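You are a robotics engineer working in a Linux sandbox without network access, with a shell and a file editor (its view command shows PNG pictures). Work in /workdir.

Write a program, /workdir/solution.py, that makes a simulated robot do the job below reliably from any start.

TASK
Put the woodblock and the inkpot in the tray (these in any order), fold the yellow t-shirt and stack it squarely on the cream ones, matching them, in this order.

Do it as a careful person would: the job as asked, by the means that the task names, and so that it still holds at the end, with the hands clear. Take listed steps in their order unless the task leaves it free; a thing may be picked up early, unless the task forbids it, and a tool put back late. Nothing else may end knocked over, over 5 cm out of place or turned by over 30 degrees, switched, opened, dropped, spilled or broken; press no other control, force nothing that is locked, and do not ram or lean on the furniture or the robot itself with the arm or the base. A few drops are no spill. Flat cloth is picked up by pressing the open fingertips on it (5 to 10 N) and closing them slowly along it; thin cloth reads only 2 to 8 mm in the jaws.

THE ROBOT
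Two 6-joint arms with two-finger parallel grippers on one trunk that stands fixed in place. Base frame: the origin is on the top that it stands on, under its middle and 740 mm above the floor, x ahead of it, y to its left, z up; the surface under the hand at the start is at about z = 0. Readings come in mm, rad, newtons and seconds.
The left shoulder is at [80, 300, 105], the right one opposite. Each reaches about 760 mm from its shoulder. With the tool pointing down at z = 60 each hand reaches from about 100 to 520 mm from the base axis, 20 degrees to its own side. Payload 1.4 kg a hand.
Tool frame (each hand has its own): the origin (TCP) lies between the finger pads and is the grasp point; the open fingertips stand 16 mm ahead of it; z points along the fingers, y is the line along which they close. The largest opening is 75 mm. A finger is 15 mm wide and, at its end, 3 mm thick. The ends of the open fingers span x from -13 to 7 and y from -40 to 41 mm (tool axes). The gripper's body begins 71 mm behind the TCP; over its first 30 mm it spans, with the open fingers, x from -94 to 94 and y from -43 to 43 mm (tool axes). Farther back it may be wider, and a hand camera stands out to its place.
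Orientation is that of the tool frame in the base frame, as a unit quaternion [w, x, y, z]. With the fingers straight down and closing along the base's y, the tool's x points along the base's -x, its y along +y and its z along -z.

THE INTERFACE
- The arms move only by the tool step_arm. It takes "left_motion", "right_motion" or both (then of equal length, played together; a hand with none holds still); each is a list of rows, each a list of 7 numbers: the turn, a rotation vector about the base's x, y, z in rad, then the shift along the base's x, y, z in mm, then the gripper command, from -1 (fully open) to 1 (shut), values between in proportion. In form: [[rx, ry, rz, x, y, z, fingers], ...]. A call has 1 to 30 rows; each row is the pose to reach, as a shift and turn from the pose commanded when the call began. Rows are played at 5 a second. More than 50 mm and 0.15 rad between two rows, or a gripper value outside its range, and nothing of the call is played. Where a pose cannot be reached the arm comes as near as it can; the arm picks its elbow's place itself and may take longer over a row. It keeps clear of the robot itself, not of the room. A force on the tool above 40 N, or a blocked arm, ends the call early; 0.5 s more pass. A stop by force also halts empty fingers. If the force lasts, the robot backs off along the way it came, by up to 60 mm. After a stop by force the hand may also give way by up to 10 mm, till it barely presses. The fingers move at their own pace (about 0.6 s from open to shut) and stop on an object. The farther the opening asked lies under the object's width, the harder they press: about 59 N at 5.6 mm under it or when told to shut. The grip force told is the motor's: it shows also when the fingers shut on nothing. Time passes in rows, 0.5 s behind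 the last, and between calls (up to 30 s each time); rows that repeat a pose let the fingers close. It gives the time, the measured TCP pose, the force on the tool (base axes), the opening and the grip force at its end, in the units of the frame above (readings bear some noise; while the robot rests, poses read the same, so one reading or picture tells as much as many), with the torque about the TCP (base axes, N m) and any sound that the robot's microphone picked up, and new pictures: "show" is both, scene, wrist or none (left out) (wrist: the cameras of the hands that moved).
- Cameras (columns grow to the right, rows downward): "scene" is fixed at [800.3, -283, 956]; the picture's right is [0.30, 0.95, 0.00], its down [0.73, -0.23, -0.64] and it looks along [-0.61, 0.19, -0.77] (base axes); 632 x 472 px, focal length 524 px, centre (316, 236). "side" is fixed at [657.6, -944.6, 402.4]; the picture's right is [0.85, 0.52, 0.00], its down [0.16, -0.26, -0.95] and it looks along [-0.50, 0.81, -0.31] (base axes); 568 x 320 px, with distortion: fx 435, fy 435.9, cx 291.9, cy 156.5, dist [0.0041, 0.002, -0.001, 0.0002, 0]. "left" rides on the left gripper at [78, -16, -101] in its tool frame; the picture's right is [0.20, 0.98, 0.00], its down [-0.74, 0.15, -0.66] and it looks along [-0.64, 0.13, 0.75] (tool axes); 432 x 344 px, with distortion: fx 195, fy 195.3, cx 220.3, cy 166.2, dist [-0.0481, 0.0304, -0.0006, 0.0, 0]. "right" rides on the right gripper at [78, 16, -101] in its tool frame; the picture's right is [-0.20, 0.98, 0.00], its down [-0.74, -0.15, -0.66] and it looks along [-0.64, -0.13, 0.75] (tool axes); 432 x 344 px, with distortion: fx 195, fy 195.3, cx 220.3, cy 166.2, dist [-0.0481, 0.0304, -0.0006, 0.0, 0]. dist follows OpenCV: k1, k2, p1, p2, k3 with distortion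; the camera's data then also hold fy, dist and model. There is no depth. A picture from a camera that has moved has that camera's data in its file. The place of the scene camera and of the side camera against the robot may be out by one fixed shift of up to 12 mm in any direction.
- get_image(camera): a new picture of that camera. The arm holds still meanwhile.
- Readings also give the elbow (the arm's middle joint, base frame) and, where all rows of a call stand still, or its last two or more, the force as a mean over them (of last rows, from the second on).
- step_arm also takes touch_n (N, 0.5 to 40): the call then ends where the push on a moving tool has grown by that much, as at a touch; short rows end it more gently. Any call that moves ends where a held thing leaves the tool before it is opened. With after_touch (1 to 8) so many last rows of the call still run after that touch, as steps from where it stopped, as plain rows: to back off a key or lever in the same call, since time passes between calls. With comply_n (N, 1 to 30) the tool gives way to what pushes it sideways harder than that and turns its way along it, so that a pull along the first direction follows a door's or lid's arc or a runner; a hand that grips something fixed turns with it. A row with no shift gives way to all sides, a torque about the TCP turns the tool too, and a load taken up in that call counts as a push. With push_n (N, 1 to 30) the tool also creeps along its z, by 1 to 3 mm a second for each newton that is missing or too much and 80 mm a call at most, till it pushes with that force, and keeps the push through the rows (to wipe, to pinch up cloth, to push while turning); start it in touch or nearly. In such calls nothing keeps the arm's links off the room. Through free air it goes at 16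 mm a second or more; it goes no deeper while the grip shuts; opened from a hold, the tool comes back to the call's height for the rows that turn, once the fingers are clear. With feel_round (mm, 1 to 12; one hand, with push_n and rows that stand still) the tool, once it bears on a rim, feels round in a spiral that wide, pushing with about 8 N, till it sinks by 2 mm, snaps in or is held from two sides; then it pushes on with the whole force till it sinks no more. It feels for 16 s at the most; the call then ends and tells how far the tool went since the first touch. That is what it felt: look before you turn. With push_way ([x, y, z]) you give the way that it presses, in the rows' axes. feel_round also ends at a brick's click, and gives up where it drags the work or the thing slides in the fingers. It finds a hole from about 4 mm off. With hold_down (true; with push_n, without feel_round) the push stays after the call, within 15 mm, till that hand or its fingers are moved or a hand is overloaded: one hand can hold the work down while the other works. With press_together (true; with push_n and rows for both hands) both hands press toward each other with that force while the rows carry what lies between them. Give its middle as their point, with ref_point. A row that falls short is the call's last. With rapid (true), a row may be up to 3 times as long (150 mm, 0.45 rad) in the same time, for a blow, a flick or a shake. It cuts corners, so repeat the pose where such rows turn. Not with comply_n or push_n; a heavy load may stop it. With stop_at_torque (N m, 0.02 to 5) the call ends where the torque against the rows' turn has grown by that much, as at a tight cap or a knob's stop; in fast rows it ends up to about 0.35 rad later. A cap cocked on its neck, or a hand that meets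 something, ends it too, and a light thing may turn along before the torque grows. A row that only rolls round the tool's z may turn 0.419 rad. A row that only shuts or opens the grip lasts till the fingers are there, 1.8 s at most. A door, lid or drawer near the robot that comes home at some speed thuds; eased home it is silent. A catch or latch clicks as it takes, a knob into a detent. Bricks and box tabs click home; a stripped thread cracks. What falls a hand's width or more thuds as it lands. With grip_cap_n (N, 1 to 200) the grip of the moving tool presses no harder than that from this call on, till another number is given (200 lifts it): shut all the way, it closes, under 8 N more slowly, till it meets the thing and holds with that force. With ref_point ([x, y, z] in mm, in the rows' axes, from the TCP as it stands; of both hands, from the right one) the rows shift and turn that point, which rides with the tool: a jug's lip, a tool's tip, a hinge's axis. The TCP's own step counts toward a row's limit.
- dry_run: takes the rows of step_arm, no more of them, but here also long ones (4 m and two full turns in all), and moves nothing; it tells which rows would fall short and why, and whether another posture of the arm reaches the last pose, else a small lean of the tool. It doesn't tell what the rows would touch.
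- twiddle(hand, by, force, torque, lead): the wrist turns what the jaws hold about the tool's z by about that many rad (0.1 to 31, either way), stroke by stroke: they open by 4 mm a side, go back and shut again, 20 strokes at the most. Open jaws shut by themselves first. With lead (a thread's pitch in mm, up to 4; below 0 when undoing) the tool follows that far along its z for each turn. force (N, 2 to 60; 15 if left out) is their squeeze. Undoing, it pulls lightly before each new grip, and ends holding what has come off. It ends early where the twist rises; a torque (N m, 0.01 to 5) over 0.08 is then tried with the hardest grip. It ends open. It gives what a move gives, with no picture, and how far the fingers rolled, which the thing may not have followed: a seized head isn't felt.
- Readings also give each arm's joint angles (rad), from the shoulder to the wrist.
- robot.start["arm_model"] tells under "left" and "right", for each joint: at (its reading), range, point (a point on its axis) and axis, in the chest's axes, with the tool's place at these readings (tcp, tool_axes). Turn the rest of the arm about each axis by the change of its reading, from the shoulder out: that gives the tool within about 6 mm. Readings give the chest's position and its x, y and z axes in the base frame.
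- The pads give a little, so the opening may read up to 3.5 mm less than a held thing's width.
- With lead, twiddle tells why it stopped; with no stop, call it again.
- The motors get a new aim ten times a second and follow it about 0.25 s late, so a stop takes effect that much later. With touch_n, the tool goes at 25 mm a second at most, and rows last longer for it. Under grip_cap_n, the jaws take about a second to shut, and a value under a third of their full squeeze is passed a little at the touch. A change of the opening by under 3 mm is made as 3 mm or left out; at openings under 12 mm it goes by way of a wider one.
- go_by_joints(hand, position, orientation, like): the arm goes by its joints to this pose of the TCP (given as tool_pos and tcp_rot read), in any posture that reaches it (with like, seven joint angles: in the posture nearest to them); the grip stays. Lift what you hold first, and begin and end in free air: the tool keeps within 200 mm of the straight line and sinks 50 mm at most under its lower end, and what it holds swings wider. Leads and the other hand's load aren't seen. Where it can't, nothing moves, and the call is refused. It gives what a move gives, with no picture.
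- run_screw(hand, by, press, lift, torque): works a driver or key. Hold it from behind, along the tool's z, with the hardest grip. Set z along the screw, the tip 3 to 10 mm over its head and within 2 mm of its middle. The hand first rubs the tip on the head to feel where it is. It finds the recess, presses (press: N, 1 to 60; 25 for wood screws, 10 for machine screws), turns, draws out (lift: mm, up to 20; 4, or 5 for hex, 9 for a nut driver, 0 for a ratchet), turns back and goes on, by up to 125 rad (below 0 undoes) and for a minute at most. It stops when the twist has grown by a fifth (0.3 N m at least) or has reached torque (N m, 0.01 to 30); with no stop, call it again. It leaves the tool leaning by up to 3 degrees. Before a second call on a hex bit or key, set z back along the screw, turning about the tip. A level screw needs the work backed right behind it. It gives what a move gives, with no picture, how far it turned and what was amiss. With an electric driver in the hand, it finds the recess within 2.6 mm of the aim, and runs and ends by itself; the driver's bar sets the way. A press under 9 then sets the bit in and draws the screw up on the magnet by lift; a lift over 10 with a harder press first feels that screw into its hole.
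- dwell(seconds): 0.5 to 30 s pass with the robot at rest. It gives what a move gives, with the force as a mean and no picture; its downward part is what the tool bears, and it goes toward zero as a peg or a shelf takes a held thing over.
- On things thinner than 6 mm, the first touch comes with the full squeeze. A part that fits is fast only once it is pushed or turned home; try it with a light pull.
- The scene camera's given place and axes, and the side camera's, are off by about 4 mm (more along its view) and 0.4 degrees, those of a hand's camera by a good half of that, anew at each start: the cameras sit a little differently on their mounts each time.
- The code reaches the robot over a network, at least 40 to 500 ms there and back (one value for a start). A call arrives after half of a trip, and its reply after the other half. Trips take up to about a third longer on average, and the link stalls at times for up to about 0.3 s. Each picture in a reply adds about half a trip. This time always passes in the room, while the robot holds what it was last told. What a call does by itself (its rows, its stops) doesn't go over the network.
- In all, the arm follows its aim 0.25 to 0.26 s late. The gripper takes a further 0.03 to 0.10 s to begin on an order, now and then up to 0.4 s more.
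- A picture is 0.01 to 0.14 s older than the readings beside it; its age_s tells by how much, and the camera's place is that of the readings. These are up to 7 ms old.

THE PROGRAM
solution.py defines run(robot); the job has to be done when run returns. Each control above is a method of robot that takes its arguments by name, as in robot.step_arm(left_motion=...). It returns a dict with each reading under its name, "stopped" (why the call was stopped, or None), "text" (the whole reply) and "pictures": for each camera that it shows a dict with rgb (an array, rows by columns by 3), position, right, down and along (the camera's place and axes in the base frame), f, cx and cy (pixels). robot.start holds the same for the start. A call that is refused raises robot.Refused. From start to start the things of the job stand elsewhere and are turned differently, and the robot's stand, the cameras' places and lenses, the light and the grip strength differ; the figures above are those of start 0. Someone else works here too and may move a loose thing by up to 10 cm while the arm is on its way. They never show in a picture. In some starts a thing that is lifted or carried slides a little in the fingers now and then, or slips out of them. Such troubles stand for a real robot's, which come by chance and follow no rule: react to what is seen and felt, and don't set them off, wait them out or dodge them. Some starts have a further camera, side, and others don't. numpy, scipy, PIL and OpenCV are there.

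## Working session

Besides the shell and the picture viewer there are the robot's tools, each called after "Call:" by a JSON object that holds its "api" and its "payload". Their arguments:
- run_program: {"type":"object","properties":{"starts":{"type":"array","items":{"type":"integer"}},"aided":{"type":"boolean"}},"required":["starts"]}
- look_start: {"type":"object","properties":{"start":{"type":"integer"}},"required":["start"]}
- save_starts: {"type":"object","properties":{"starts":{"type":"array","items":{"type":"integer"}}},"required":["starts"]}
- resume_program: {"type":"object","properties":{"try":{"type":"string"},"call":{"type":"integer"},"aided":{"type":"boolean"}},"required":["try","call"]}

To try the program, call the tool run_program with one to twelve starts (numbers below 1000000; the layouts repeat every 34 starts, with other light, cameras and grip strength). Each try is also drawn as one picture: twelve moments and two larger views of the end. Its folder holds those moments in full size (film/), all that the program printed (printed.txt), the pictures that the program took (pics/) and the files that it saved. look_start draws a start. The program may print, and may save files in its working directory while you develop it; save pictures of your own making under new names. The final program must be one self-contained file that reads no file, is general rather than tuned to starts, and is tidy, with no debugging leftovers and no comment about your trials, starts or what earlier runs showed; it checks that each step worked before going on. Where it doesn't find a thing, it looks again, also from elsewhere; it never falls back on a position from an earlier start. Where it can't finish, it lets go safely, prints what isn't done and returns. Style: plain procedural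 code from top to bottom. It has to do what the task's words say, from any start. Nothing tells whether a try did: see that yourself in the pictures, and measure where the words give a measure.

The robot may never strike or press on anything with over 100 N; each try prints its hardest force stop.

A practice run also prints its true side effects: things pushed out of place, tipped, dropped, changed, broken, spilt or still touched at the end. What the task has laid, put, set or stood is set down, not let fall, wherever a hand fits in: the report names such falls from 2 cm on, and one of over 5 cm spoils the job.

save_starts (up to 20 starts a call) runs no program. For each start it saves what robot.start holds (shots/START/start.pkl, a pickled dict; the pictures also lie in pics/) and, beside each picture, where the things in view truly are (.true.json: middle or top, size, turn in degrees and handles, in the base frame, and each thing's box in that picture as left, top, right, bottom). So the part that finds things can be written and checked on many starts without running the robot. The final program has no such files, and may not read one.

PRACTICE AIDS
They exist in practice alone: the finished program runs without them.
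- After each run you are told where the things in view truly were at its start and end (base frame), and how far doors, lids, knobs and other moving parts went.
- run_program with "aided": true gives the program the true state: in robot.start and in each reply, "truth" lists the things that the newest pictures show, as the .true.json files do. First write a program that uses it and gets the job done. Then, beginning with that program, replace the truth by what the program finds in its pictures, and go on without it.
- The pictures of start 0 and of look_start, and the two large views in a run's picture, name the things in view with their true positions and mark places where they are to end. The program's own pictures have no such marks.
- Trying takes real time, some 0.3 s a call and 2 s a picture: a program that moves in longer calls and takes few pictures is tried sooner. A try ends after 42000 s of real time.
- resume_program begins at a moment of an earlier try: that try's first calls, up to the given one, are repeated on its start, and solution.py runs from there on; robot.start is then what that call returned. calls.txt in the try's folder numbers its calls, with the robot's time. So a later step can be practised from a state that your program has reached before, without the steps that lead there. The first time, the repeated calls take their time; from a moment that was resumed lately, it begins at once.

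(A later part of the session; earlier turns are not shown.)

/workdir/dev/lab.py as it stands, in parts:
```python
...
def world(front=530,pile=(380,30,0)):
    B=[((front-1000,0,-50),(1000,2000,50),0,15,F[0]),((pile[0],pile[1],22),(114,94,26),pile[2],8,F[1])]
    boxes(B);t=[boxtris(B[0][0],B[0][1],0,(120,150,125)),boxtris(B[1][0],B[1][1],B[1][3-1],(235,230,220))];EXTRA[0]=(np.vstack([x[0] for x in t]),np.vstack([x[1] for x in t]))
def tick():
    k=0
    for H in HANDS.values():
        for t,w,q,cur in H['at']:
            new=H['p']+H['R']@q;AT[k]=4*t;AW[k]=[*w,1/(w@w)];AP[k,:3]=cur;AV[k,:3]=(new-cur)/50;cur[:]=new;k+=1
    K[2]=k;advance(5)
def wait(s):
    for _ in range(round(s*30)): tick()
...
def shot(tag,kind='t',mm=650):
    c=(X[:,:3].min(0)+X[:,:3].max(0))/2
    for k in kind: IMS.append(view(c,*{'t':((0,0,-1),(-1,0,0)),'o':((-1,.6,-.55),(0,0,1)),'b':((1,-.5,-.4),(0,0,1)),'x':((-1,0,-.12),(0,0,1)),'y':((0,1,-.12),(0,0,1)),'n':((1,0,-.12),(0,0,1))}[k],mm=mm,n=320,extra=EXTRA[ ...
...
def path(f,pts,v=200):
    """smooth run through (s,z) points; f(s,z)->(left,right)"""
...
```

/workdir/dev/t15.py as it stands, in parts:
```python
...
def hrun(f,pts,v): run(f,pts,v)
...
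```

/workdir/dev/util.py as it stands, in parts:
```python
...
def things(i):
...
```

View /workdir/pics/m.png

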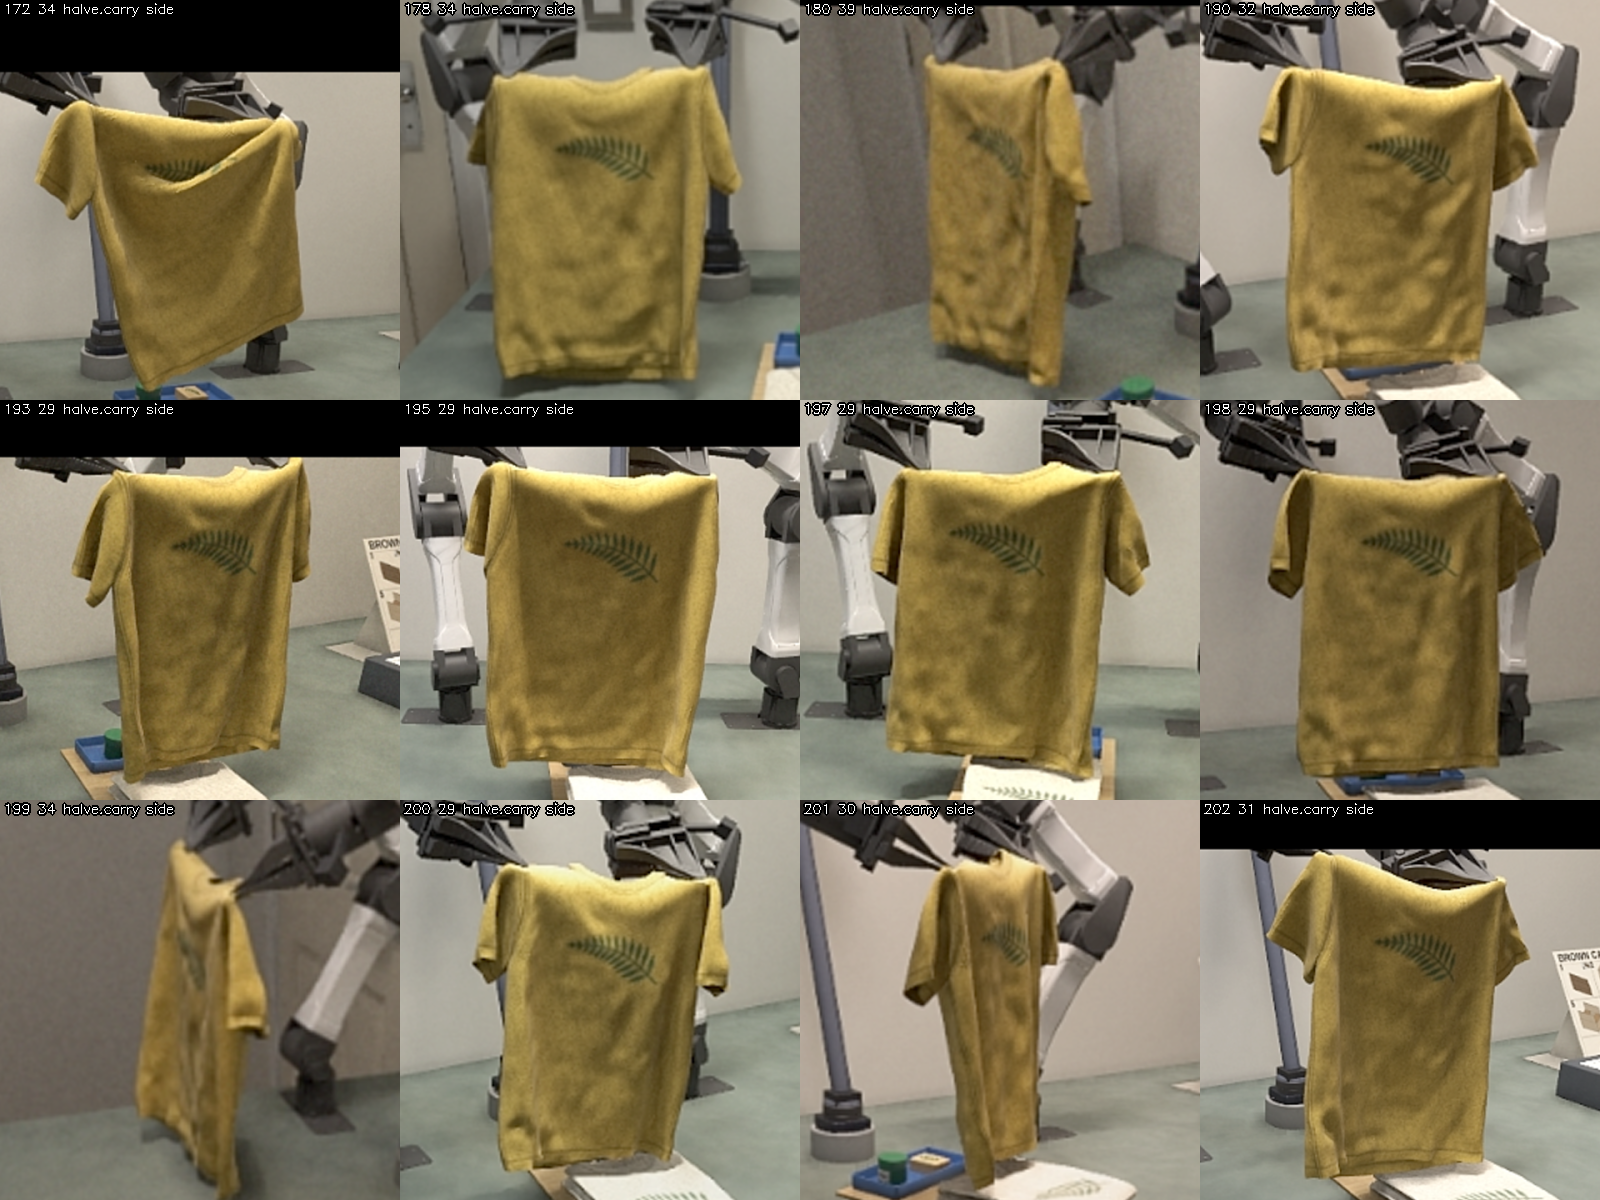

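```bash
cd /workdir
python3 - <<'E'
import sys;sys.path.insert(0,'dev')
import util,numpy as np
np.set_printoptions(precision=0,suppress=True,linewidth=250,legacy='1.25')
for i in (8,10,29,1,19,11,23,24,5,0,17,6):
    T=util.things(i);y=[v for k,v in T.items() if k.startswith('yel')][0];c=T['cream1']
    print(i,np.array(c['centre'][:2]),round(c['yaw']%180-90),'heap',np.array(y['centre'][:2]),'ymax',np.array(y['corners'])[:,1].max().round(),[ (k[:10],np.array(v.get('centre',v.get('top',[0,0]))[:2])) for k,v in T.items() if not k.startswith(('yel','cream','tray'))])
E
cat dev/sim.py | head -120; cat dev/pair.sh; cat /tmp/q3.py
```

```text
8 [453. 308.] 0 heap [ 277. -207.] ymax -82.0 [('woodblock', array([487., 557.])), ('inkpot', array([375., 519.])), ('address la', array([265., 965.])), ('label feed', array([239., 965.])), ('purple blo', array([400., 905.])), ('stock boar', array([389., 307.]))]
10 [421. 364.] 8 heap [ 346. -192.] ymax -84.0 [('woodblock', array([496., 589.])), ('inkpot', array([377., 566.])), ('label feed', array([239., 965.])), ('address la', array([265., 965.])), ('stock boar', array([358., 354.])), ('purple blo', array([400., 905.])), ('polishing ', array([196., 675.])), ('slip strop', array([186., 585.])), ('slip stone', array([206., 735.]))]
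29 [463. 376.] 3 heap [ 346. -286.] ymax -181.0 [('woodblock', array([465., 569.])), ('inkpot', array([375., 552.])), ('stock boar', array([400., 371.])), ('address la', array([265., 965.])), ('label feed', array([239., 965.])), ('purple blo', array([400., 905.]))]
1 [431. 231.] -18 heap [ 354. -316.] ymax -200.0 [('woodblock', array([525., 487.])), ('inkpot', array([369., 470.])), ('address la', array([265., 915.])), ('purple blo', array([400., 855.])), ('label feed', array([239., 915.])), ('stock boar', array([370., 249.]))]
19 [410. 190.] -5 heap [ 312. -372.] ymax -255.0 [('woodblock', array([524., 440.])), ('inkpot', array([429., 446.])), ('purple blo', array([400., 805.])), ('address la', array([265., 865.])), ('label feed', array([239., 865.])), ('stock boar', array([347., 194.]))]
11 [409. 147.] 13 heap [ 277. -409.] ymax -292.0 [('woodblock', array([469., 356.])), ('inkpot', array([405., 384.])), ('stock boar', array([348., 131.])), ('purple blo', array([400., 705.]))]
23 [433. 110.] -8 heap [ 273. -422.] ymax -303.0 [('woodblock', array([460., 314.])), ('inkpot', array([365., 348.])), ('stock boar', array([370., 117.])), ('purple blo', array([400., 705.]))]
24 [404. 100.] 7 heap [ 197. -521.] ymax -396.0 [('woodblock', array([450., 298.])), ('inkpot', array([345., 315.])), ('stock boar', array([341.,  92.])), ('purple blo', array([350., 655.]))]
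5 [415.  97.] 1 heap [ 316. -449.] ymax -343.0 [('woodblock', array([424., 295.])), ('inkpot', array([319., 304.])), ('stock boar', array([351.,  94.])), ('purple blo', array([350., 655.]))]
0 [359.  42.] -2 heap [ 266. -548.] ymax -423.0 [('woodblock', array([477., 329.])), ('inkpot', array([363., 303.])), ('stock boar', array([296.,  43.])), ('purple blo', array([350., 655.]))]
17 [353.  -2.] 2 heap [ 195. -592.] ymax -465.0 [('woodblock', array([423., 232.])), ('inkpot', array([297., 261.])), ('stock boar', array([290.,  -5.])), ('purple blo', array([300., 605.])), ('address la', array([165., 665.]))]
6 [362. -27.] -12 heap [ 183. -599.] ymax -471.0 [('woodblock', array([462., 216.])), ('inkpot', array([306., 204.])), ('purple blo', array([350., 555.])), ('stock boar', array([299., -15.])), ('address la', array([215., 615.])), ('label feed', array([189., 615.]))]
"""stand-in robot: kinematics, lag, the local cloth and flat-shaded pictures"""
import sys,os,pickle,json,time,numpy as np,cv2
sys.path.insert(0,'/workdir/dev')
import util,kin,lab,cloth
from lab import HANDS as LH,A3,tick,boxtris,X,V,at
from kin import Rot,Rz
HS=('left','right')
np.set_printoptions(precision=1,suppress=True,linewidth=200,legacy='1.25');COLS=int(os.environ.get('COLS',8))
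CLOTH=not os.environ.get('NOCLOTH')
class Sim:
    class Refused(Exception): pass
    def __init__(s,i,g):
        s.g=g;s.s0=util.start(i);s.T=util.things(i);s.t=0;s.n=0;s.i=i;s.ims=[];s.dragged=False;s.held={};s.worst={}
        s.c={h:(np.array(s.s0[h+'_tool_pos']),Rot.from_quat(np.roll(s.s0[h+'_tcp_rot'],-1)).as_matrix(),75.) for h in HS}
        b=s.T['stock board'];p=s.T['cream1'];s.front=480 if b['centre'][0]<310 else 530 if b['centre'][0]<355 else 580
        cloth.material(*[(15,.5,.6),(13,.8,.4),(17,.4,.8)][int(os.environ.get('MAT',0))])
        lab.world(s.front,(*p['centre'][:2],p['yaw']-90));s.err=np.random.RandomState(i).randn(3)*[6,6,2]
        cloth.flat(np.array(s.T['yellow t-shirt']['centre'][:2])-[100,0],0);c=X[:,:2].mean(0);X[:,:2]=c+(X[:,:2]-c)*.5
        for h in LH.values(): h['at']=[]
        s.start=s.rep(['scene','left','right'])
    def balls(s,h): p,R,_=s.c[h];return s.g['arm_shape'](h,p+16*R[:,2],R)[1]
    def picture(s,name):
        c={k:v for k,v in s.s0['pictures'][name].items() if k!='rgb'};H,W=s.s0['pictures'][name]['rgb'].shape[:2]
        if name in HS:
            p,R,_=s.c[name];p0=np.array(s.s0[name+'_tool_pos']);R0=Rot.from_quat(np.roll(s.s0[name+'_tcp_rot'],-1)).as_matrix();M=R@R0.T
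            c.update(position=p+M@(c['position']-p0),**{k:M@c[k] for k in('right','down','along')})
        c['dist']=None;t=dict(c);t['position']=c['position']+(s.err if name=='scene' else 0)
        def project(A): d=A-t['position'];z=d@t['along'];return np.c_[util.proj(t,A),np.where(z>5,1/np.maximum(z,1),-1)]
        B=[]
        for n,col in(('stock board',(205,170,120)),('cream1',(235,230,215)),('cream0',(235,230,215)),('tray',(70,100,160)),('inkpot',(50,110,75)),('woodblock',(205,165,115))):
            x=s.T[n];B+=[boxtris(np.array(x['centre']),np.array([20.3,5.5,20]),a,col) for a in range(0,180,30)] if n=='inkpot' else [boxtris(np.array(x['centre']),np.array(x['size'])/2,x['yaw'],col)]
        im,m,z=cloth.draw(project,t['position'],W,H,(np.vstack([b[0] for b in B]),np.vstack([b[1] for b in B])))
        v,u=np.mgrid[:H,:W];ray=((u-t['cx'])/t['f'])[...,None]*t['right']+((v-t['cy'])/t.get('fy',t['f']))[...,None]*t['down']+t['along']
        P=t['position']+ray*(t['position'][2]/np.maximum(-ray[...,2],1e-3))[...,None];im[~m]=np.where((P[...,0]<s.front)[...,None],(132,142,126),(110,75,50))[~m]
        for h in HS:
            if h==name: continue
            for b,r in zip(s.balls(h),s.g['RADII']):
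                q=project(b[None])[0]
                if q[2]>0: im[((u-q[0])**2+(v-q[1])**2<(r*t['f']*q[2])**2)&(z<q[2])]=(55,55,58)
        c['rgb']=np.clip(im,0,255).astype(np.uint8);return c
    def rep(s,cams=(),text=''):
        r=dict(time_s=s.t,stopped=None,text=text,pictures={c:s.picture(c) for c in cams})
        for h,(p,R,w) in s.c.items():
            r[h+'_tool_pos']=list(p);r[h+'_tcp_rot']=list(np.roll(Rot.from_matrix(R).as_quat(),1));r[h+'_force']=[0,0,0];r[h+'_mean force']=[0,0,0]
            r[h+'_grip_width']=max(w,min(s.T[s.held[h][0]]['size'][:2])-2 if h in s.held else (4.2 if 'side' in str(s.g.get('TAG')) else 2.6) if LH[h[0]]['at'] or not(CLOTH and s.dragged) else 0)
        y=s.T['yellow t-shirt']
        if s.dragged:
            rect=cv2.boxPoints(cv2.minAreaRect(X[:,:2].astype(np.float32)))
            y=dict(name=y['name'],centre=X[:,:3].mean(0).tolist(),own_corners=[at(*a).round().tolist() for a in((440,-166),(440,166),(165,205),(165,-205))],neck=((at(0,60)+at(0,-60)+at(12,0))/3).tolist(),top_z=float(X[:,2].max()),corners=[[*map(float,q),0] for q in rect])
        r['truth']=[x for n,x in s.T.items() if n!='yellow t-shirt']+[y]
        if 'scene' in cams or 'side' in cams: tg=s.g.get('TAG',[s.n])[0];hang=any(H['at'] for H in LH.values());lab.shot('',('x' if 'sides' in tg else 'y') if hang else 't',520);s.ims.append((tg,lab.IMS[-1] if 'scene' in cams and s.dragged else None))
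        return r
    def get_image(s,camera): s.t+=.3;return s.rep([camera])
    def dry_run(s,**k): return s.rep()
    def grab(s,h,p,R,w):
        z0=p[2]+16*R[2,2];c0=p+16*R[:,2];H=LH[h[0]];J=[];ex=R[:,0]*[1,1,0];ex/=np.linalg.norm(ex);ey=R[:,1];up=A3(0,0,1)
        for x in(-6,5):
            for k in(-1,0,1):
                c=c0+x*ex+k*w/2*ey;hs=cloth.hits(c);n=len(hs)
                for j,(z,t,wt) in enumerate(hs):
                    cur=A3(c[0],c[1],z);m=n-1-j;q1=c0+x*ex+(k*(1.6+2.2*m)*ey+(1.5+2*m)*up if k else (w/2-1+2.2*m)*up);qp=c+(1.2+2.1*m)*up
                    a=[t,wt,R.T@(cur-p),cur];H['at'].append(a);J.append((a,a[2].copy(),R.T@(q1-p),R.T@(qp-p),k))
        return J
    def step_arm(s,left_motion=None,right_motion=None,rapid=False,push_n=None,show='none',**kw):
        s.n+=1;M={h:m for h,m in zip(HS,(left_motion,right_motion)) if m};n=len(left_motion or right_motion);text='';tag=s.g.get('TAG',[s.n])[0]
        assert all(len(m)==n for m in M.values()) and 1<=n<=30 and not(rapid and push_n)
        seq={}
        for h,m in M.items():
            p0,R0,w0=s.c[h];seq[h]=[s.c[h]];k=3 if rapid else 1
            for row in m:
                p=p0+row[3:6];R=Rot.from_rotvec(row[:3]).as_matrix()@R0;lp,lR,_=seq[h][-1]
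                assert np.linalg.norm(p-lp)<=50*k and Rot.from_matrix(R@lR.T).magnitude()<=.15*k and abs(row[6])<=1,(h,tag,np.linalg.norm(p-lp),Rot.from_matrix(R@lR.T).magnitude(),row[6])
                q,mg=kin.ik(h,p,R)
                if mg<0: s.worst[tag,h,'unreach']=min(s.worst.get((tag,h,'unreach'),0),round(mg,2))
                dq=np.abs(q-kin.ik(h,lp,lR)[0]).max()
                if dq>.62: s.worst[tag,h,'jump']=max(s.worst.get((tag,h,'jump'),0),round(dq,2))
                seq[h].append((p,R,37.5*(1-row[6])))
        for k in range(1,n+1):
            for h in M: s.c[h]=seq[h][k]
            d=s.g['gap'](s.balls('left'),s.g['RADII'],s.balls('right'),s.g['RADII'])
            if d<15: s.worst[tag,'gap']=min(s.worst.get((tag,'gap'),99),round(d))
        live=CLOTH and s.dragged
        for h in M:
            p,R,w=s.c[h];tip=p+16*R[:,2]
            if h in s.held:
                nm,off,dy=s.held[h];s.T[nm]['centre']=(tip+R@off).tolist();s.T[nm]['yaw']=dy+np.degrees(np.arctan2(R[1,1],R[0,1]))
                if w>20: del s.held[h];s.T[nm]['centre'][2]=10+s.T[nm]['size'][2]/2
            elif w<1 and not push_n and seq[h][0][2]>20:
                for nm in('inkpot','woodblock'):
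                    if np.linalg.norm(tip-s.T[nm]['centre'])<30: s.held[h]=(nm,R.T@(s.T[nm]['centre']-tip),s.T[nm]['yaw']-np.degrees(np.arctan2(R[1,1],R[0,1])))
        if push_n and 'left' in M and s.c['left'][2]>70:
            d=s.c['left'][0]-seq['left'][0][0];d[2]=0;d*=1-45/np.linalg.norm(d)
            for nm in('stock board','cream1','cream0','tray','inkpot','woodblock'): s.T[nm]['centre']=(s.T[nm]['centre']+d).tolist()
            p=s.T['cream1'];lab.world(s.front,(*p['centre'][:2],p['yaw']-90))
            if s.dragged: X[:,:3]+=d
        elif push_n:
            J=[]
            for h in M:
                p,R,w=s.c[h];p=p.copy();p[2]=-16*R[2,2]+(48 if s.g['in_frame'](np.array([*s.T['cream1']['centre'][:2],0]),p).__abs__().max()<112 and abs(p[1]-s.T['cream1']['centre'][1])<105 else 0);s.c[h]=(p,R,w);LH[h[0]].update(p=p,R=R)
                if live and w<1: J+=s.grab(h,p,R,seq[h][0][2])
            for u in np.arange(1,7)/6*live:
                for a,q0,q1,qp,k in J: a[2][:]=q0+(qp-q0)*u
                if live: tick()
            for u in np.arange(1,25)/24*live:
                for a,q0,q1,qp,k in J: a[2][:]=qp+(q1-qp)*(u if k else np.sqrt(1-(1-u)**2))
                if live: tick()
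        elif live and any(LH[h[0]]['at'] for h in HS):
            ts=np.clip((np.arange(1,6*n+16)[:,None]-np.arange(3,11))/6,0,n)
            for T in ts:
                for h in M:
                    p=np.mean([seq[h][min(int(t),n-1)][0]*(1-(t-min(int(t),n-1)))+seq[h][min(int(t),n-1)+1][0]*(t-min(int(t),n-1)) for t in T],0);t=T.mean();k=min(int(t),n-1)
                    R=Rot.from_rotvec(Rot.from_matrix(seq[h][k+1][1]@seq[h][k][1].T).as_rotvec()*(t-k)).as_matrix()@seq[h][k][1];LH[h[0]].update(p=p,R=R)
                    if seq[h][k][2]>15: LH[h[0]]['at']=[]
                tick()
        if not s.dragged and 'right' in M and seq['right'][0][2]<1 and s.c['right'][2]>15:
            s.dragged=True;tip=s.c['right'][0];f='/tmp/dragged.npy'
            if not os.path.exists(f):
                lab.world(2000,(-900,0,0));cloth.flat((0,0),0);lab.wait(.5);lab.pinch((400,120,0),(400,-120,0));lab.go((340,100,170),(340,-100,170));lab.go((200,90,130),(200,-90,130));lab.go((130,70,50),(130,-100,50));lab.go((190,60,50),(190,-100,50));lab.let();lab.wait(1);lab.save(f);p=s.T['cream1'];lab.world(s.front,(*p['centre'][:2],p['yaw']-90))
            lab.load(f);X[:,:2]-=(at(0,56)+at(0,-56))[:2]/2;X[:,:3]=X[:,:3]@Rz(np.radians(-10)).T+[tip[0]-120,tip[1]-205,0]
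        if 0:
#!/bin/bash
# pair.sh "env a" "starts a" "env b" "starts b"
cd /workdir; export Q=1
(eval "$1 OUT=/tmp/o0.png python3 dev/sim.py $2" >/tmp/a.txt 2>&1 & eval "$3 OUT=/tmp/o1.png python3 dev/sim.py $4" >/tmp/b.txt 2>&1; wait); cat /tmp/a.txt /tmp/b.txt | grep -v "strain {}"
[ -z "$NOCLOTH" ] && python3 -c "
import cv2,numpy as np
cv2.imwrite('/workdir/pics/m.png',np.vstack([cv2.imread('/tmp/o%d.png'%k) for k in (0,1)]))"
true
import sys,os;sys.path.insert(0,'/workdir/dev');os.environ['NOCLOTH']='1'
import sim,numpy as np
np.set_printoptions(precision=0,suppress=True,linewidth=220,legacy='1.25')
os.makedirs('/tmp/fkq',exist_ok=True);os.chdir('/tmp/fkq')
g={};exec(compile(open('/workdir/solution.py').read(),'s','exec'),g);exec("find_collar=lambda s,g,d,h,b:(1,g);inside_edge=lambda s,p,i,n,d:p;flaws=lambda p:[]",g)
f=sim.Sim(int(sys.argv[1]),g);g['run'](f)
t=[n for e in g['LOG'] for n in e.get('notes',[]) if n[0]=='target'][0];print(t)
prev=None
for e in g['LOG']:
    if e['tag']=='halve.carry' and 'left_motion' in e['args']:
        print('call')
        for k in range(len(e['args']['left_motion'])):
            o=[]
            for h in('left','right'):
                m=np.array(e['args'][h+'_motion'][k]);R=sim.Rot.from_rotvec(m[:3]).as_matrix()@sim.Rot.from_quat(np.roll(prev[h+'_tcp_rot'],-1)).as_matrix();p=prev[h+'_tool_pos']+m[3:6]+16*R[:,2]
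                o.append('%s z%.0f dir %s'%(g['in_frame'](np.array(t[1]),p),p[2],100*R[:,2]))
            if k%2==0 or k==len(e['args']['left_motion'])-1: print('  ',*o)
    if 'left_tool_pos' in e['r']: prev=e['r']
```

```bash
cd /workdir && python3 dev/t10.py 010 137 144 && cp pics/m.png pics/m1.png; python3 dev/t10.py 011 178 180 199 201 && cp pics/m.png pics/m2.png; python3 - <<'E'
import cv2,numpy as np
a=cv2.imread('/workdir/pics/m1.png');b=cv2.imread('/workdir/pics/m2.png');cv2.imwrite('/workdir/pics/m.png',cv2.resize(np.vstack([a,b]),None,fx=.85,fy=.85,interpolation=cv2.INTER_AREA))
E
```

```text
(no output)
```

View /workdir/pics/m.png

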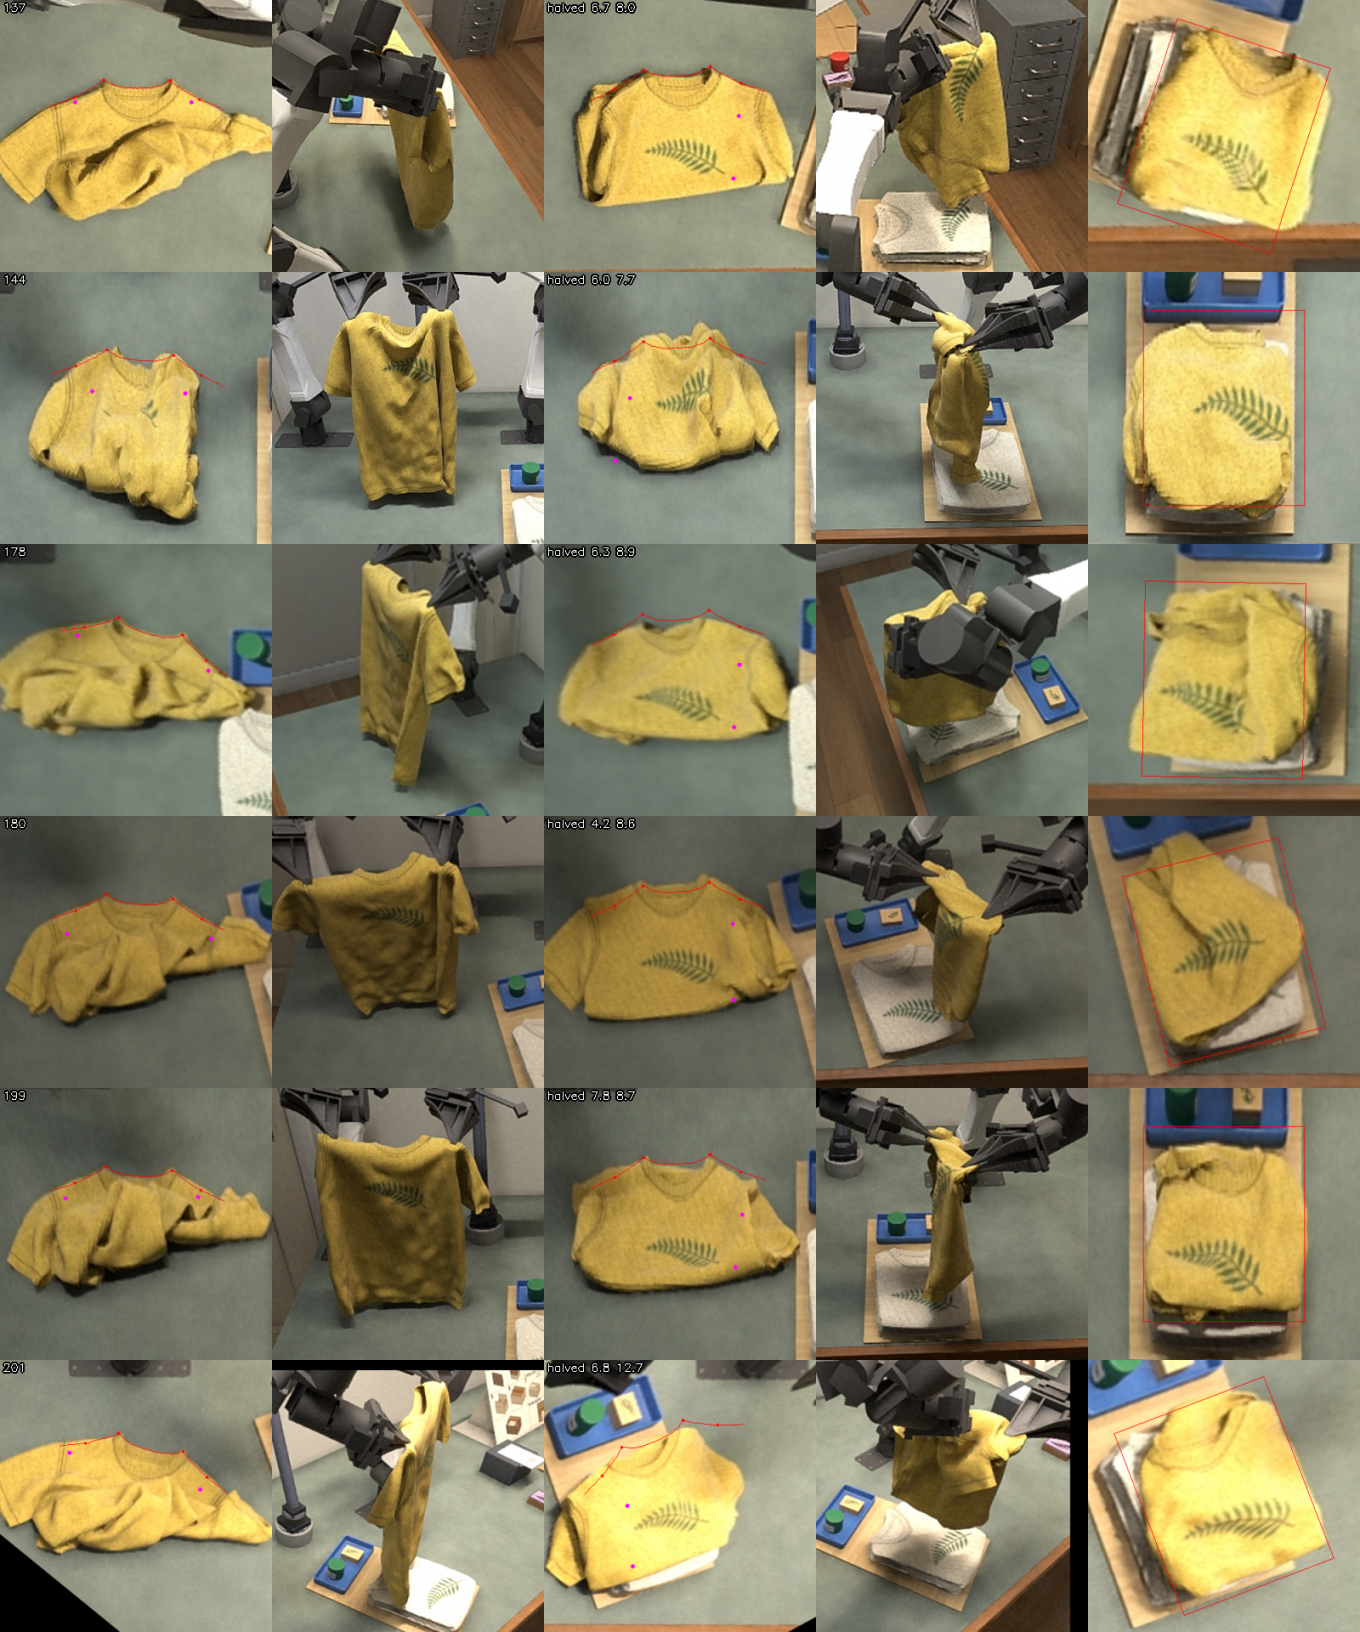

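```bash
cd /workdir && cat dev/b.sh dev/bs.py; cat dev/t15.py; cat dev/lab.py | head -90
```

```text
#!/bin/bash
# b.sh "[dict(),...]" nseeds
cd /workdir/dev; python3 t15.py 0 "$1" $2 & python3 t15.py 1 "$1" $2; wait
[ -n "$SHOW" ] && python3 -c "
import cv2,numpy as np
cv2.imwrite('/workdir/pics/m.png',np.vstack([cv2.imread('/tmp/o%d.png'%k) for k in (0,1)]))"
true
"""summary of bench.txt; bs.py [last n settings] [keys]"""
import sys,numpy as np
R={}
for l in open('/workdir/dev/bench.txt'): kw,s,o=eval(l);R.setdefault(repr(kw),{})[s]=o
n=int(sys.argv[1]) if len(sys.argv)>1 else 99;keys=sys.argv[2].split() if len(sys.argv)>2 else None
for kw,r in list(R.items())[-n:]:
    o=list(r.values());print(kw.replace("'","").replace(': ','='),'n',len(o));print('    ',' '.join('%s %.0f~%.0f'%(k,np.mean([x[k] for x in o]),np.std([x[k] for x in o])) for k in o[0] if not keys or k in keys))
"""bench with the program's own paths and real-like errors. t15.py half-of-seeds "[dict(),...]" nseeds"""
from lab import *
import sys,os,pickle
from t7 import run,grab
MAT=[(10,.5,.6),(9,.6,.6),(11,.4,.8),(10,.8,.4)];px,py=400,0
EA,EB=[0,25,40,54,67,100,140],[13,12,8,0,10,29,45]
D=dict(vl=102,vr=102,sh=45,sag=0,sway=68,hem=45,turn=265,zt=175,late=0,z1=362,taut=4,out=None,
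       END=70,FAR=116,TOUCH=32,TWIST=16,zf=162,FL=95,fr=79,fl=27,jaws=60,tilt2=50,side=1,sag2=0,noise=1,z2=295,taut2=5,pat=0)
def hrun(f,pts,v): run(f,pts,v)
def trial(seed,show=False,**kw):
    p=type('P',(),D|kw);rg=np.random.RandomState(seed);material(*MAT[seed%4]);e=lambda s:rg.randn()*s*p.noise;sd=p.side
    x=px-124;y=py-sd*p.sh;world(2000,(-900,0,0));flat((x,y),0);wait(.2)
    v=[p.vl+e(6),p.vr+e(6)];u=[np.interp(a,EA,EB)+6+e(3) for a in v];grab((x+u[0],y+v[0],-25),(x+u[1],y-v[1],25),28)
    half=(v[0]+v[1]-p.vl-p.vr)/2;pl,pr=p.vl+half+p.taut,p.vr+half+p.taut;bl,br=[np.interp(a,EA,EB)+5 for a in(p.vl+half,p.vr+half)];sag=p.sag+e(5);dy=e(4);dz=e(4)
    def F(s,z,t,w,k):
        # z: height of the neck's points above the pile + 48; w: share of `below` that is vertical; k: share of sag and lag
        c=np.cos(np.radians(t*0))
        return [(x+s+(1-w)*b-k*p.late*lt,y+dy+a,48+z-w*b-k*sg+w*dz) for a,b,sg,lt in((pl,bl,sag,sd<0),(-pr,br,0,sd>0))]+[(0,-t,0)]
    top=48
    hrun(F,[(0,-48,0,0,0),(10,60,15,.3,0),(110,390,60,1,.5),(110,top+420,p.sway,1,1),(p.hem+5,top+405,p.sway,1,1)],300);world(2000,(px,py,0));wait(1.1)
    o={};hc=[at(400,-130),at(400,130),at(420,0)];o.update(hu_r=hc[0][0]-x-p.hem-5,hu_l=hc[1][0]-x-p.hem-5,hu_m=hc[2][0]-x-p.hem-5,hv=(hc[1][1]-hc[0][1])/2,hz=hc[0][2]-hc[1][2])
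    if show: shot('hang','o',560)
    out=p.out or [(p.hem+20,top+p.z1,p.sway,1,1),(p.turn,top+p.zt,42,1,.3)]
    hrun(F,[(p.hem+5,top+405,p.sway,1,1)]+out,200);wait(.7)
    a=out[-1];hrun(F,[a,(a[0]-10,a[1]-6,40,1,.3),(18,28,0,0,0)],200);wait(.4);hrun(F,[(18,28,0,0,0),(0,8,0,0,0)],100);wait(.4);let()
    if show: shot('half','t',480)
    fold=[X[abs(UV[:,1]-k)<12,0].max()-x for k in(-95,0,95)];hem=[at(428,k)[0]-x for k in(-95,0,95)]
    o.update(f_r=fold[0],f_m=fold[1],f_l=fold[2],h_r=hem[0],h_m=hem[1],h_l=hem[2],hw=np.ptp(X[UV[:,0]>380,1]),htop=X[:,2].max()-48)
    if kw.get('only'): return o
    yc=y+dy+sd*p.FL;xf=X[abs(X[:,1]-yc)<8,0].max()-p.fl+e(4);xn=X[(abs(X[:,1]-yc)<8)&(X[:,2]>45),0].min()+p.fr-27+e(4);ya,yb=yc+e(4),yc+e(4)
    grab((xf,ya,0),(xn,yb,0),p.jaws);m=(xf+p.fl+xn-p.fr)/2;sag=p.sag2+e(5);dz=e(4)
    def G(s,z,t,k,w=1): return [(xx+w*(px-m+tt),py+sd*(s+k*lt)+(1-w)*(yy-yc),48+z-k*sg+k*dz) for xx,yy,tt,lt,sg in((xf,ya,p.taut2,p.TWIST,sag),(xn,yb,-p.taut2,0,0))]+[(0,-t,0)]
    y0=sd*(yc-py);t=p.tilt2*0
    hrun(G,[(y0,0,0,0,0),(y0-20,100,0,0,0),(y0-50,300,t,0,0),(p.TOUCH+15,345,t,1,1)],250);wait(1.5)
    if show: shot('hang2','y',450)
    out=kw.get('out2') or [(p.TOUCH,p.z2,t,1,1),(-p.FAR,p.zf,t,.5,1)]
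    hrun(G,[(p.TOUCH+15,345,t,1,1)]+out,200);wait(.7);a=out[-1]
    hrun(G,[a,(a[0]+5,a[1]-8,t,.5,1),(p.END-10,28,0,0,1)],200);wait(.4);hrun(G,[(p.END-10,28,0,0,1),(p.END,12,0,0,1)],100);wait(.4);let();wait(.3)
    if show: shot('%d'%seed,'tx',330)
    j=judge((px,py));j['near'],j['far']=(j['y1'],-j['y0']) if sd>0 else (-j['y0'],j['y1']);del j['y0'],j['y1'],j['steep'];return o|j
if __name__=='__main__':
    k=int(sys.argv[1]);n=int(sys.argv[3]);show=int(os.environ.get('SHOW',0))
    for kw in eval(sys.argv[2]):
        for seed in range(k,n,2):
            o=trial(seed,seed<show,**kw)
            with open('/workdir/dev/bench.txt','a') as f: f.write(repr((kw,seed,{a:round(float(b),1) for a,b in o.items()}))+'\n')
    if IMS: done(5,'/tmp/o%d.png'%k)
"""strategy bench: two point-like hands on the local shirt"""
from cloth import *
import cloth
from mont import mont
from scipy.spatial.transform import Rotation as Rot
from kin import *
A3=lambda *a:np.array(a,float)
def tool(yaw,tilt=0): return Rz(np.radians(yaw))@Ry(-np.radians(tilt))@DOWN
HANDS={h:dict(p=A3(0,0,900),R=DOWN,at=[]) for h in 'lr'};IMS=[];LAB=[];EXTRA=[None]
def boxtris(c,h,yaw,col):
    v=np.array([[x,y,z] for x in(-1,1) for y in(-1,1) for z in(-1,1)])*h@Rz(np.radians(yaw)).T+c
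    f=[(1,3,7,5,1),(0,1,3,2,.7),(4,5,7,6,.8),(0,1,5,4,.6),(2,3,7,6,.75)]
    return np.array([v[[q[0],q[k],q[k+1]]] for q in f for k in(1,2)]),np.array([np.array(col)*q[4] for q in f for k in(1,2)])
def world(front=530,pile=(380,30,0)):
    B=[((front-1000,0,-50),(1000,2000,50),0,15,F[0]),((pile[0],pile[1],22),(114,94,26),pile[2],8,F[1])]
    boxes(B);t=[boxtris(B[0][0],B[0][1],0,(120,150,125)),boxtris(B[1][0],B[1][1],B[1][3-1],(235,230,220))];EXTRA[0]=(np.vstack([x[0] for x in t]),np.vstack([x[1] for x in t]))
def tick():
    k=0
    for H in HANDS.values():
        for t,w,q,cur in H['at']:
            new=H['p']+H['R']@q;AT[k]=4*t;AW[k]=[*w,1/(w@w)];AP[k,:3]=cur;AV[k,:3]=(new-cur)/50;cur[:]=new;k+=1
    K[2]=k;advance(5)
def wait(s):
    for _ in range(round(s*30)): tick()
def go(l=None,r=None,v=250,dl=None,dr=None):
    """straight moves; dl, dr: rotation vectors (deg)"""
    G={h:(HANDS[h]['p'].copy(),HANDS[h]['R'],A3(*p),np.radians(d if d is not None else [0,0,0])) for h,p,d in(('l',l,dl),('r',r,dr)) if p is not None}
    n=int(max(np.linalg.norm(g[2]-g[0]) for g in G.values())/v*30)+3;s=0
    ts=np.convolve(np.r_[np.zeros(4),np.arange(1,n+1)/n,np.ones(4)],np.ones(5)/5,'valid')
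    for s in ts:
        for h,(p0,R0,p1,d) in G.items(): HANDS[h]['p']=p0+(p1-p0)*s;HANDS[h]['R']=Rot.from_rotvec(d*s).as_matrix()@R0
        tick()
def pinch(l=None,r=None,w=45,layers=99):
    """l, r: (x, y, heading of closing line)"""
    J=[]
    for h,a in(('l',l),('r',r)):
        if a is None: continue
        R=tool(a[2]-90);p=A3(a[0],a[1],0);hs=hits(p);z0=hs[-1][0]-1 if hs else 0;p[2]=z0+16;HANDS[h].update(p=p,R=R,at=[])
        for x in(-6,5):
            for s in(-1,0,1):
                c=p+R@[x,s*w/2,0];hs=hits(c)[:layers];n=len(hs)
                for k,(z,t,wt) in enumerate(hs):
                    cur=A3(c[0],c[1],z);q0=R.T@(cur-p);m=n-1-k
                    q1=A3(x,s*(1.6+2.2*m),16-1.5-2*m) if s else A3(x,0,16-w/2+1-2.2*m)
                    HANDS[h]['at'].append([t,wt,q0.copy(),cur]);J.append((HANDS[h]['at'][-1],q0,q1,A3(x,s*w/2,16-1.2-2.1*m),s))
    for u in np.arange(1,7)/6:
        for a,q0,q1,qp,s in J: a[2][:]=q0+(qp-q0)*u
        tick()
    for u in np.arange(1,25)/24:
        for a,q0,q1,qp,s in J: a[2][:]=qp+(q1-qp)*(u if s else np.sqrt(1-(1-u)**2))
        tick()
def let(hs='lr'):
    for h in hs: HANDS[h]['at']=[]
    wait(.8)
def shot(tag,kind='t',mm=650):
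    c=(X[:,:3].min(0)+X[:,:3].max(0))/2
    for k in kind: IMS.append(view(c,*{'t':((0,0,-1),(-1,0,0)),'o':((-1,.6,-.55),(0,0,1)),'b':((1,-.5,-.4),(0,0,1)),'x':((-1,0,-.12),(0,0,1)),'y':((0,1,-.12),(0,0,1)),'n':((1,0,-.12),(0,0,1))}[k],mm=mm,n=320,extra=EXTRA[0]));LAB.append(tag)
def done(cols=6,out='/workdir/pics/m.png'): mont(IMS,out,cols,320,LAB)
def at(u,v): return X[near(u,v),:3].astype(float)
def save(f): np.save(f,X)
def load(f): X[:]=np.load(f);V[:]=0
def height(c,yaw=0,n=200):
    """height map (2 mm cells, rows along the axis) and the u,v,face seen there"""
    R=Rz(np.radians(yaw))
    def project(A): A=(A-[c[0],c[1],0])@R;return np.stack([n/2+A[:,1]/2,n/2+A[:,0]/2,(A[:,2]+1000)/1000],1)
    _,m,z=draw(project,A3(c[0],c[1],5000),n,n);t=IB[:n*n].reshape(n,n,4)[...,2].astype(int)*m
    return np.where(m,z*1000-1000,0),m,UVT[t]
def judge(c,yaw=0,z0=48):
    z,m,uv=height(c,yaw);r,k=np.nonzero(m);x,y=(r-100)*2.,(k-100)*2.;inner=cv2.erode(m.astype(np.uint8),np.ones((15,15)))>0
    g=np.hypot(*np.gradient(z,2));A=(X[:,:3]-[c[0],c[1],0])@Rz(np.radians(yaw));nk=(A[near(0,60)]+A[near(0,-60)])/2
    ys=[y[(x>a)&(x<a+30)] for a in(-90,60)]
    return dict(W=np.ptp(y),L=np.ptp(x),y0=y.min(),y1=y.max(),x0=x.min(),x1=x.max(),wn=np.ptp(ys[0]),wf=np.ptp(ys[1]),fill=100*m.sum()*4/np.ptp(x)/np.ptp(y),neck=nk[1]-(y.min()+y.max())/2,top=z.max()-z0,med=np.median(z[m])-z0,sd=z[inner].std(),steep=100*(g[inner]>.58).mean())
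def fmt(d): return ' '.join('%s %.0f'%kv for kv in d.items())
def path(f,pts,v=200):
    """smooth run through (s,z) points; f(s,z)->(left,right)"""
    pts=np.array(pts,float);d=np.r_[0,np.cumsum(np.linalg.norm(np.diff(pts[:,:2],axis=0),axis=1)+1e-3)];n=int(d[-1]/v*30)+1
    Q=np.stack([np.interp(np.r_[np.zeros(5),np.linspace(0,d[-1],n),np.full(5,d[-1])],d,pts[:,k]) for k in range(pts.shape[1])],1)
    Q=np.stack([np.convolve(Q[:,k],np.ones(6)/6,'valid') for k in range(Q.shape[1])],1);R0={h:HANDS[h]['R'] for h in 'lr'}
    for q in Q:
        o=f(*q)
        for k,h in enumerate('lr'):
            HANDS[h]['p']=A3(*o[k])
            if len(o)>2: HANDS[h]['R']=Rot.from_rotvec(np.radians(o[2])).as_matrix()@R0[h]
        tick()
```

```bash
cd /workdir && python3 - <<'E'
s=open('dev/t15.py').read()
s=s.replace("(p.hem+5,top+405,p.sway,1,1)],300);world(2000,(px,py,0));wait(1.1)","(st,top+415,p.sway,1,1)],300);world(2000,(px,py,0))\n    for _ in range(15*p.curl): V[:,0]+=np.clip((abs(UV[:,1])-100)/60,-.25,1)*260*(UV[:,0]>60)*(abs(UV[:,1])<170);tick()\n    wait(1.1+p.curl)")
s=s.replace("    top=48\n","    top=48;st=p.hem+5 if p.st is None else p.st\n")
s=s.replace("hu_r=hc[0][0]-x-p.hem-5,hu_l=hc[1][0]-x-p.hem-5,hu_m=hc[2][0]-x-p.hem-5","hu_r=hc[0][0]-x-st,hu_l=hc[1][0]-x-st,hu_m=hc[2][0]-x-st")
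s=s.replace("hrun(F,[(p.hem+5,top+405,p.sway,1,1)]+out,200);wait(.7)","hrun(F,[(st,top+415,p.sway,1,1)]+out,200);wait(.7)\n    if show: shot('turn','y',480)")
s=s.replace("pat=0)","pat=0,st=None,curl=0)")
s=s.replace("if show: shot('half','t',480)","if show: shot('half','ty',480)")
open('dev/t15.py','w').write(s)
E
B="vl=114,vr=128,late=16,only=1,hem=48,turn=267"
time SHOW=2 dev/b.sh "[dict($B,curl=1),dict($B,curl=1,st=0,out=[(12,425,68,1,1),(95,398,68,1,1),(210,338,55,1,1),(267,223,42,1,.5)])]" 4; python3 dev/bs.py 2
```

```text
{vl=114, vr=128, late=16, only=1, hem=48, turn=267, curl=1} n 4
     hu_r 7~4 hu_l 23~1 hu_m 5~5 hv 121~3 hz 1~6 f_r 231~2 f_m 232~1 f_l 225~3 h_r 68~11 h_m 66~5 h_l 63~1 hw 280~5 htop 37~6
{vl=114, vr=128, late=16, only=1, hem=48, turn=267, curl=1, st=0, out=[(12, 425, 68, 1, 1), (95, 398, 68, 1, 1), (210, 338, 55, 1, 1), (267, 223, 42, 1, 0.5)]} n 4
     hu_r 7~3 hu_l 22~1 hu_m 8~2 hv 120~3 hz 1~6 f_r 247~2 f_m 244~1 f_l 235~4 h_r 103~8 h_m 89~2 h_l 76~5 hw 286~8 htop 28~8
real	1m16.044s
user	2m23.107s
sys	0m0.645s
```

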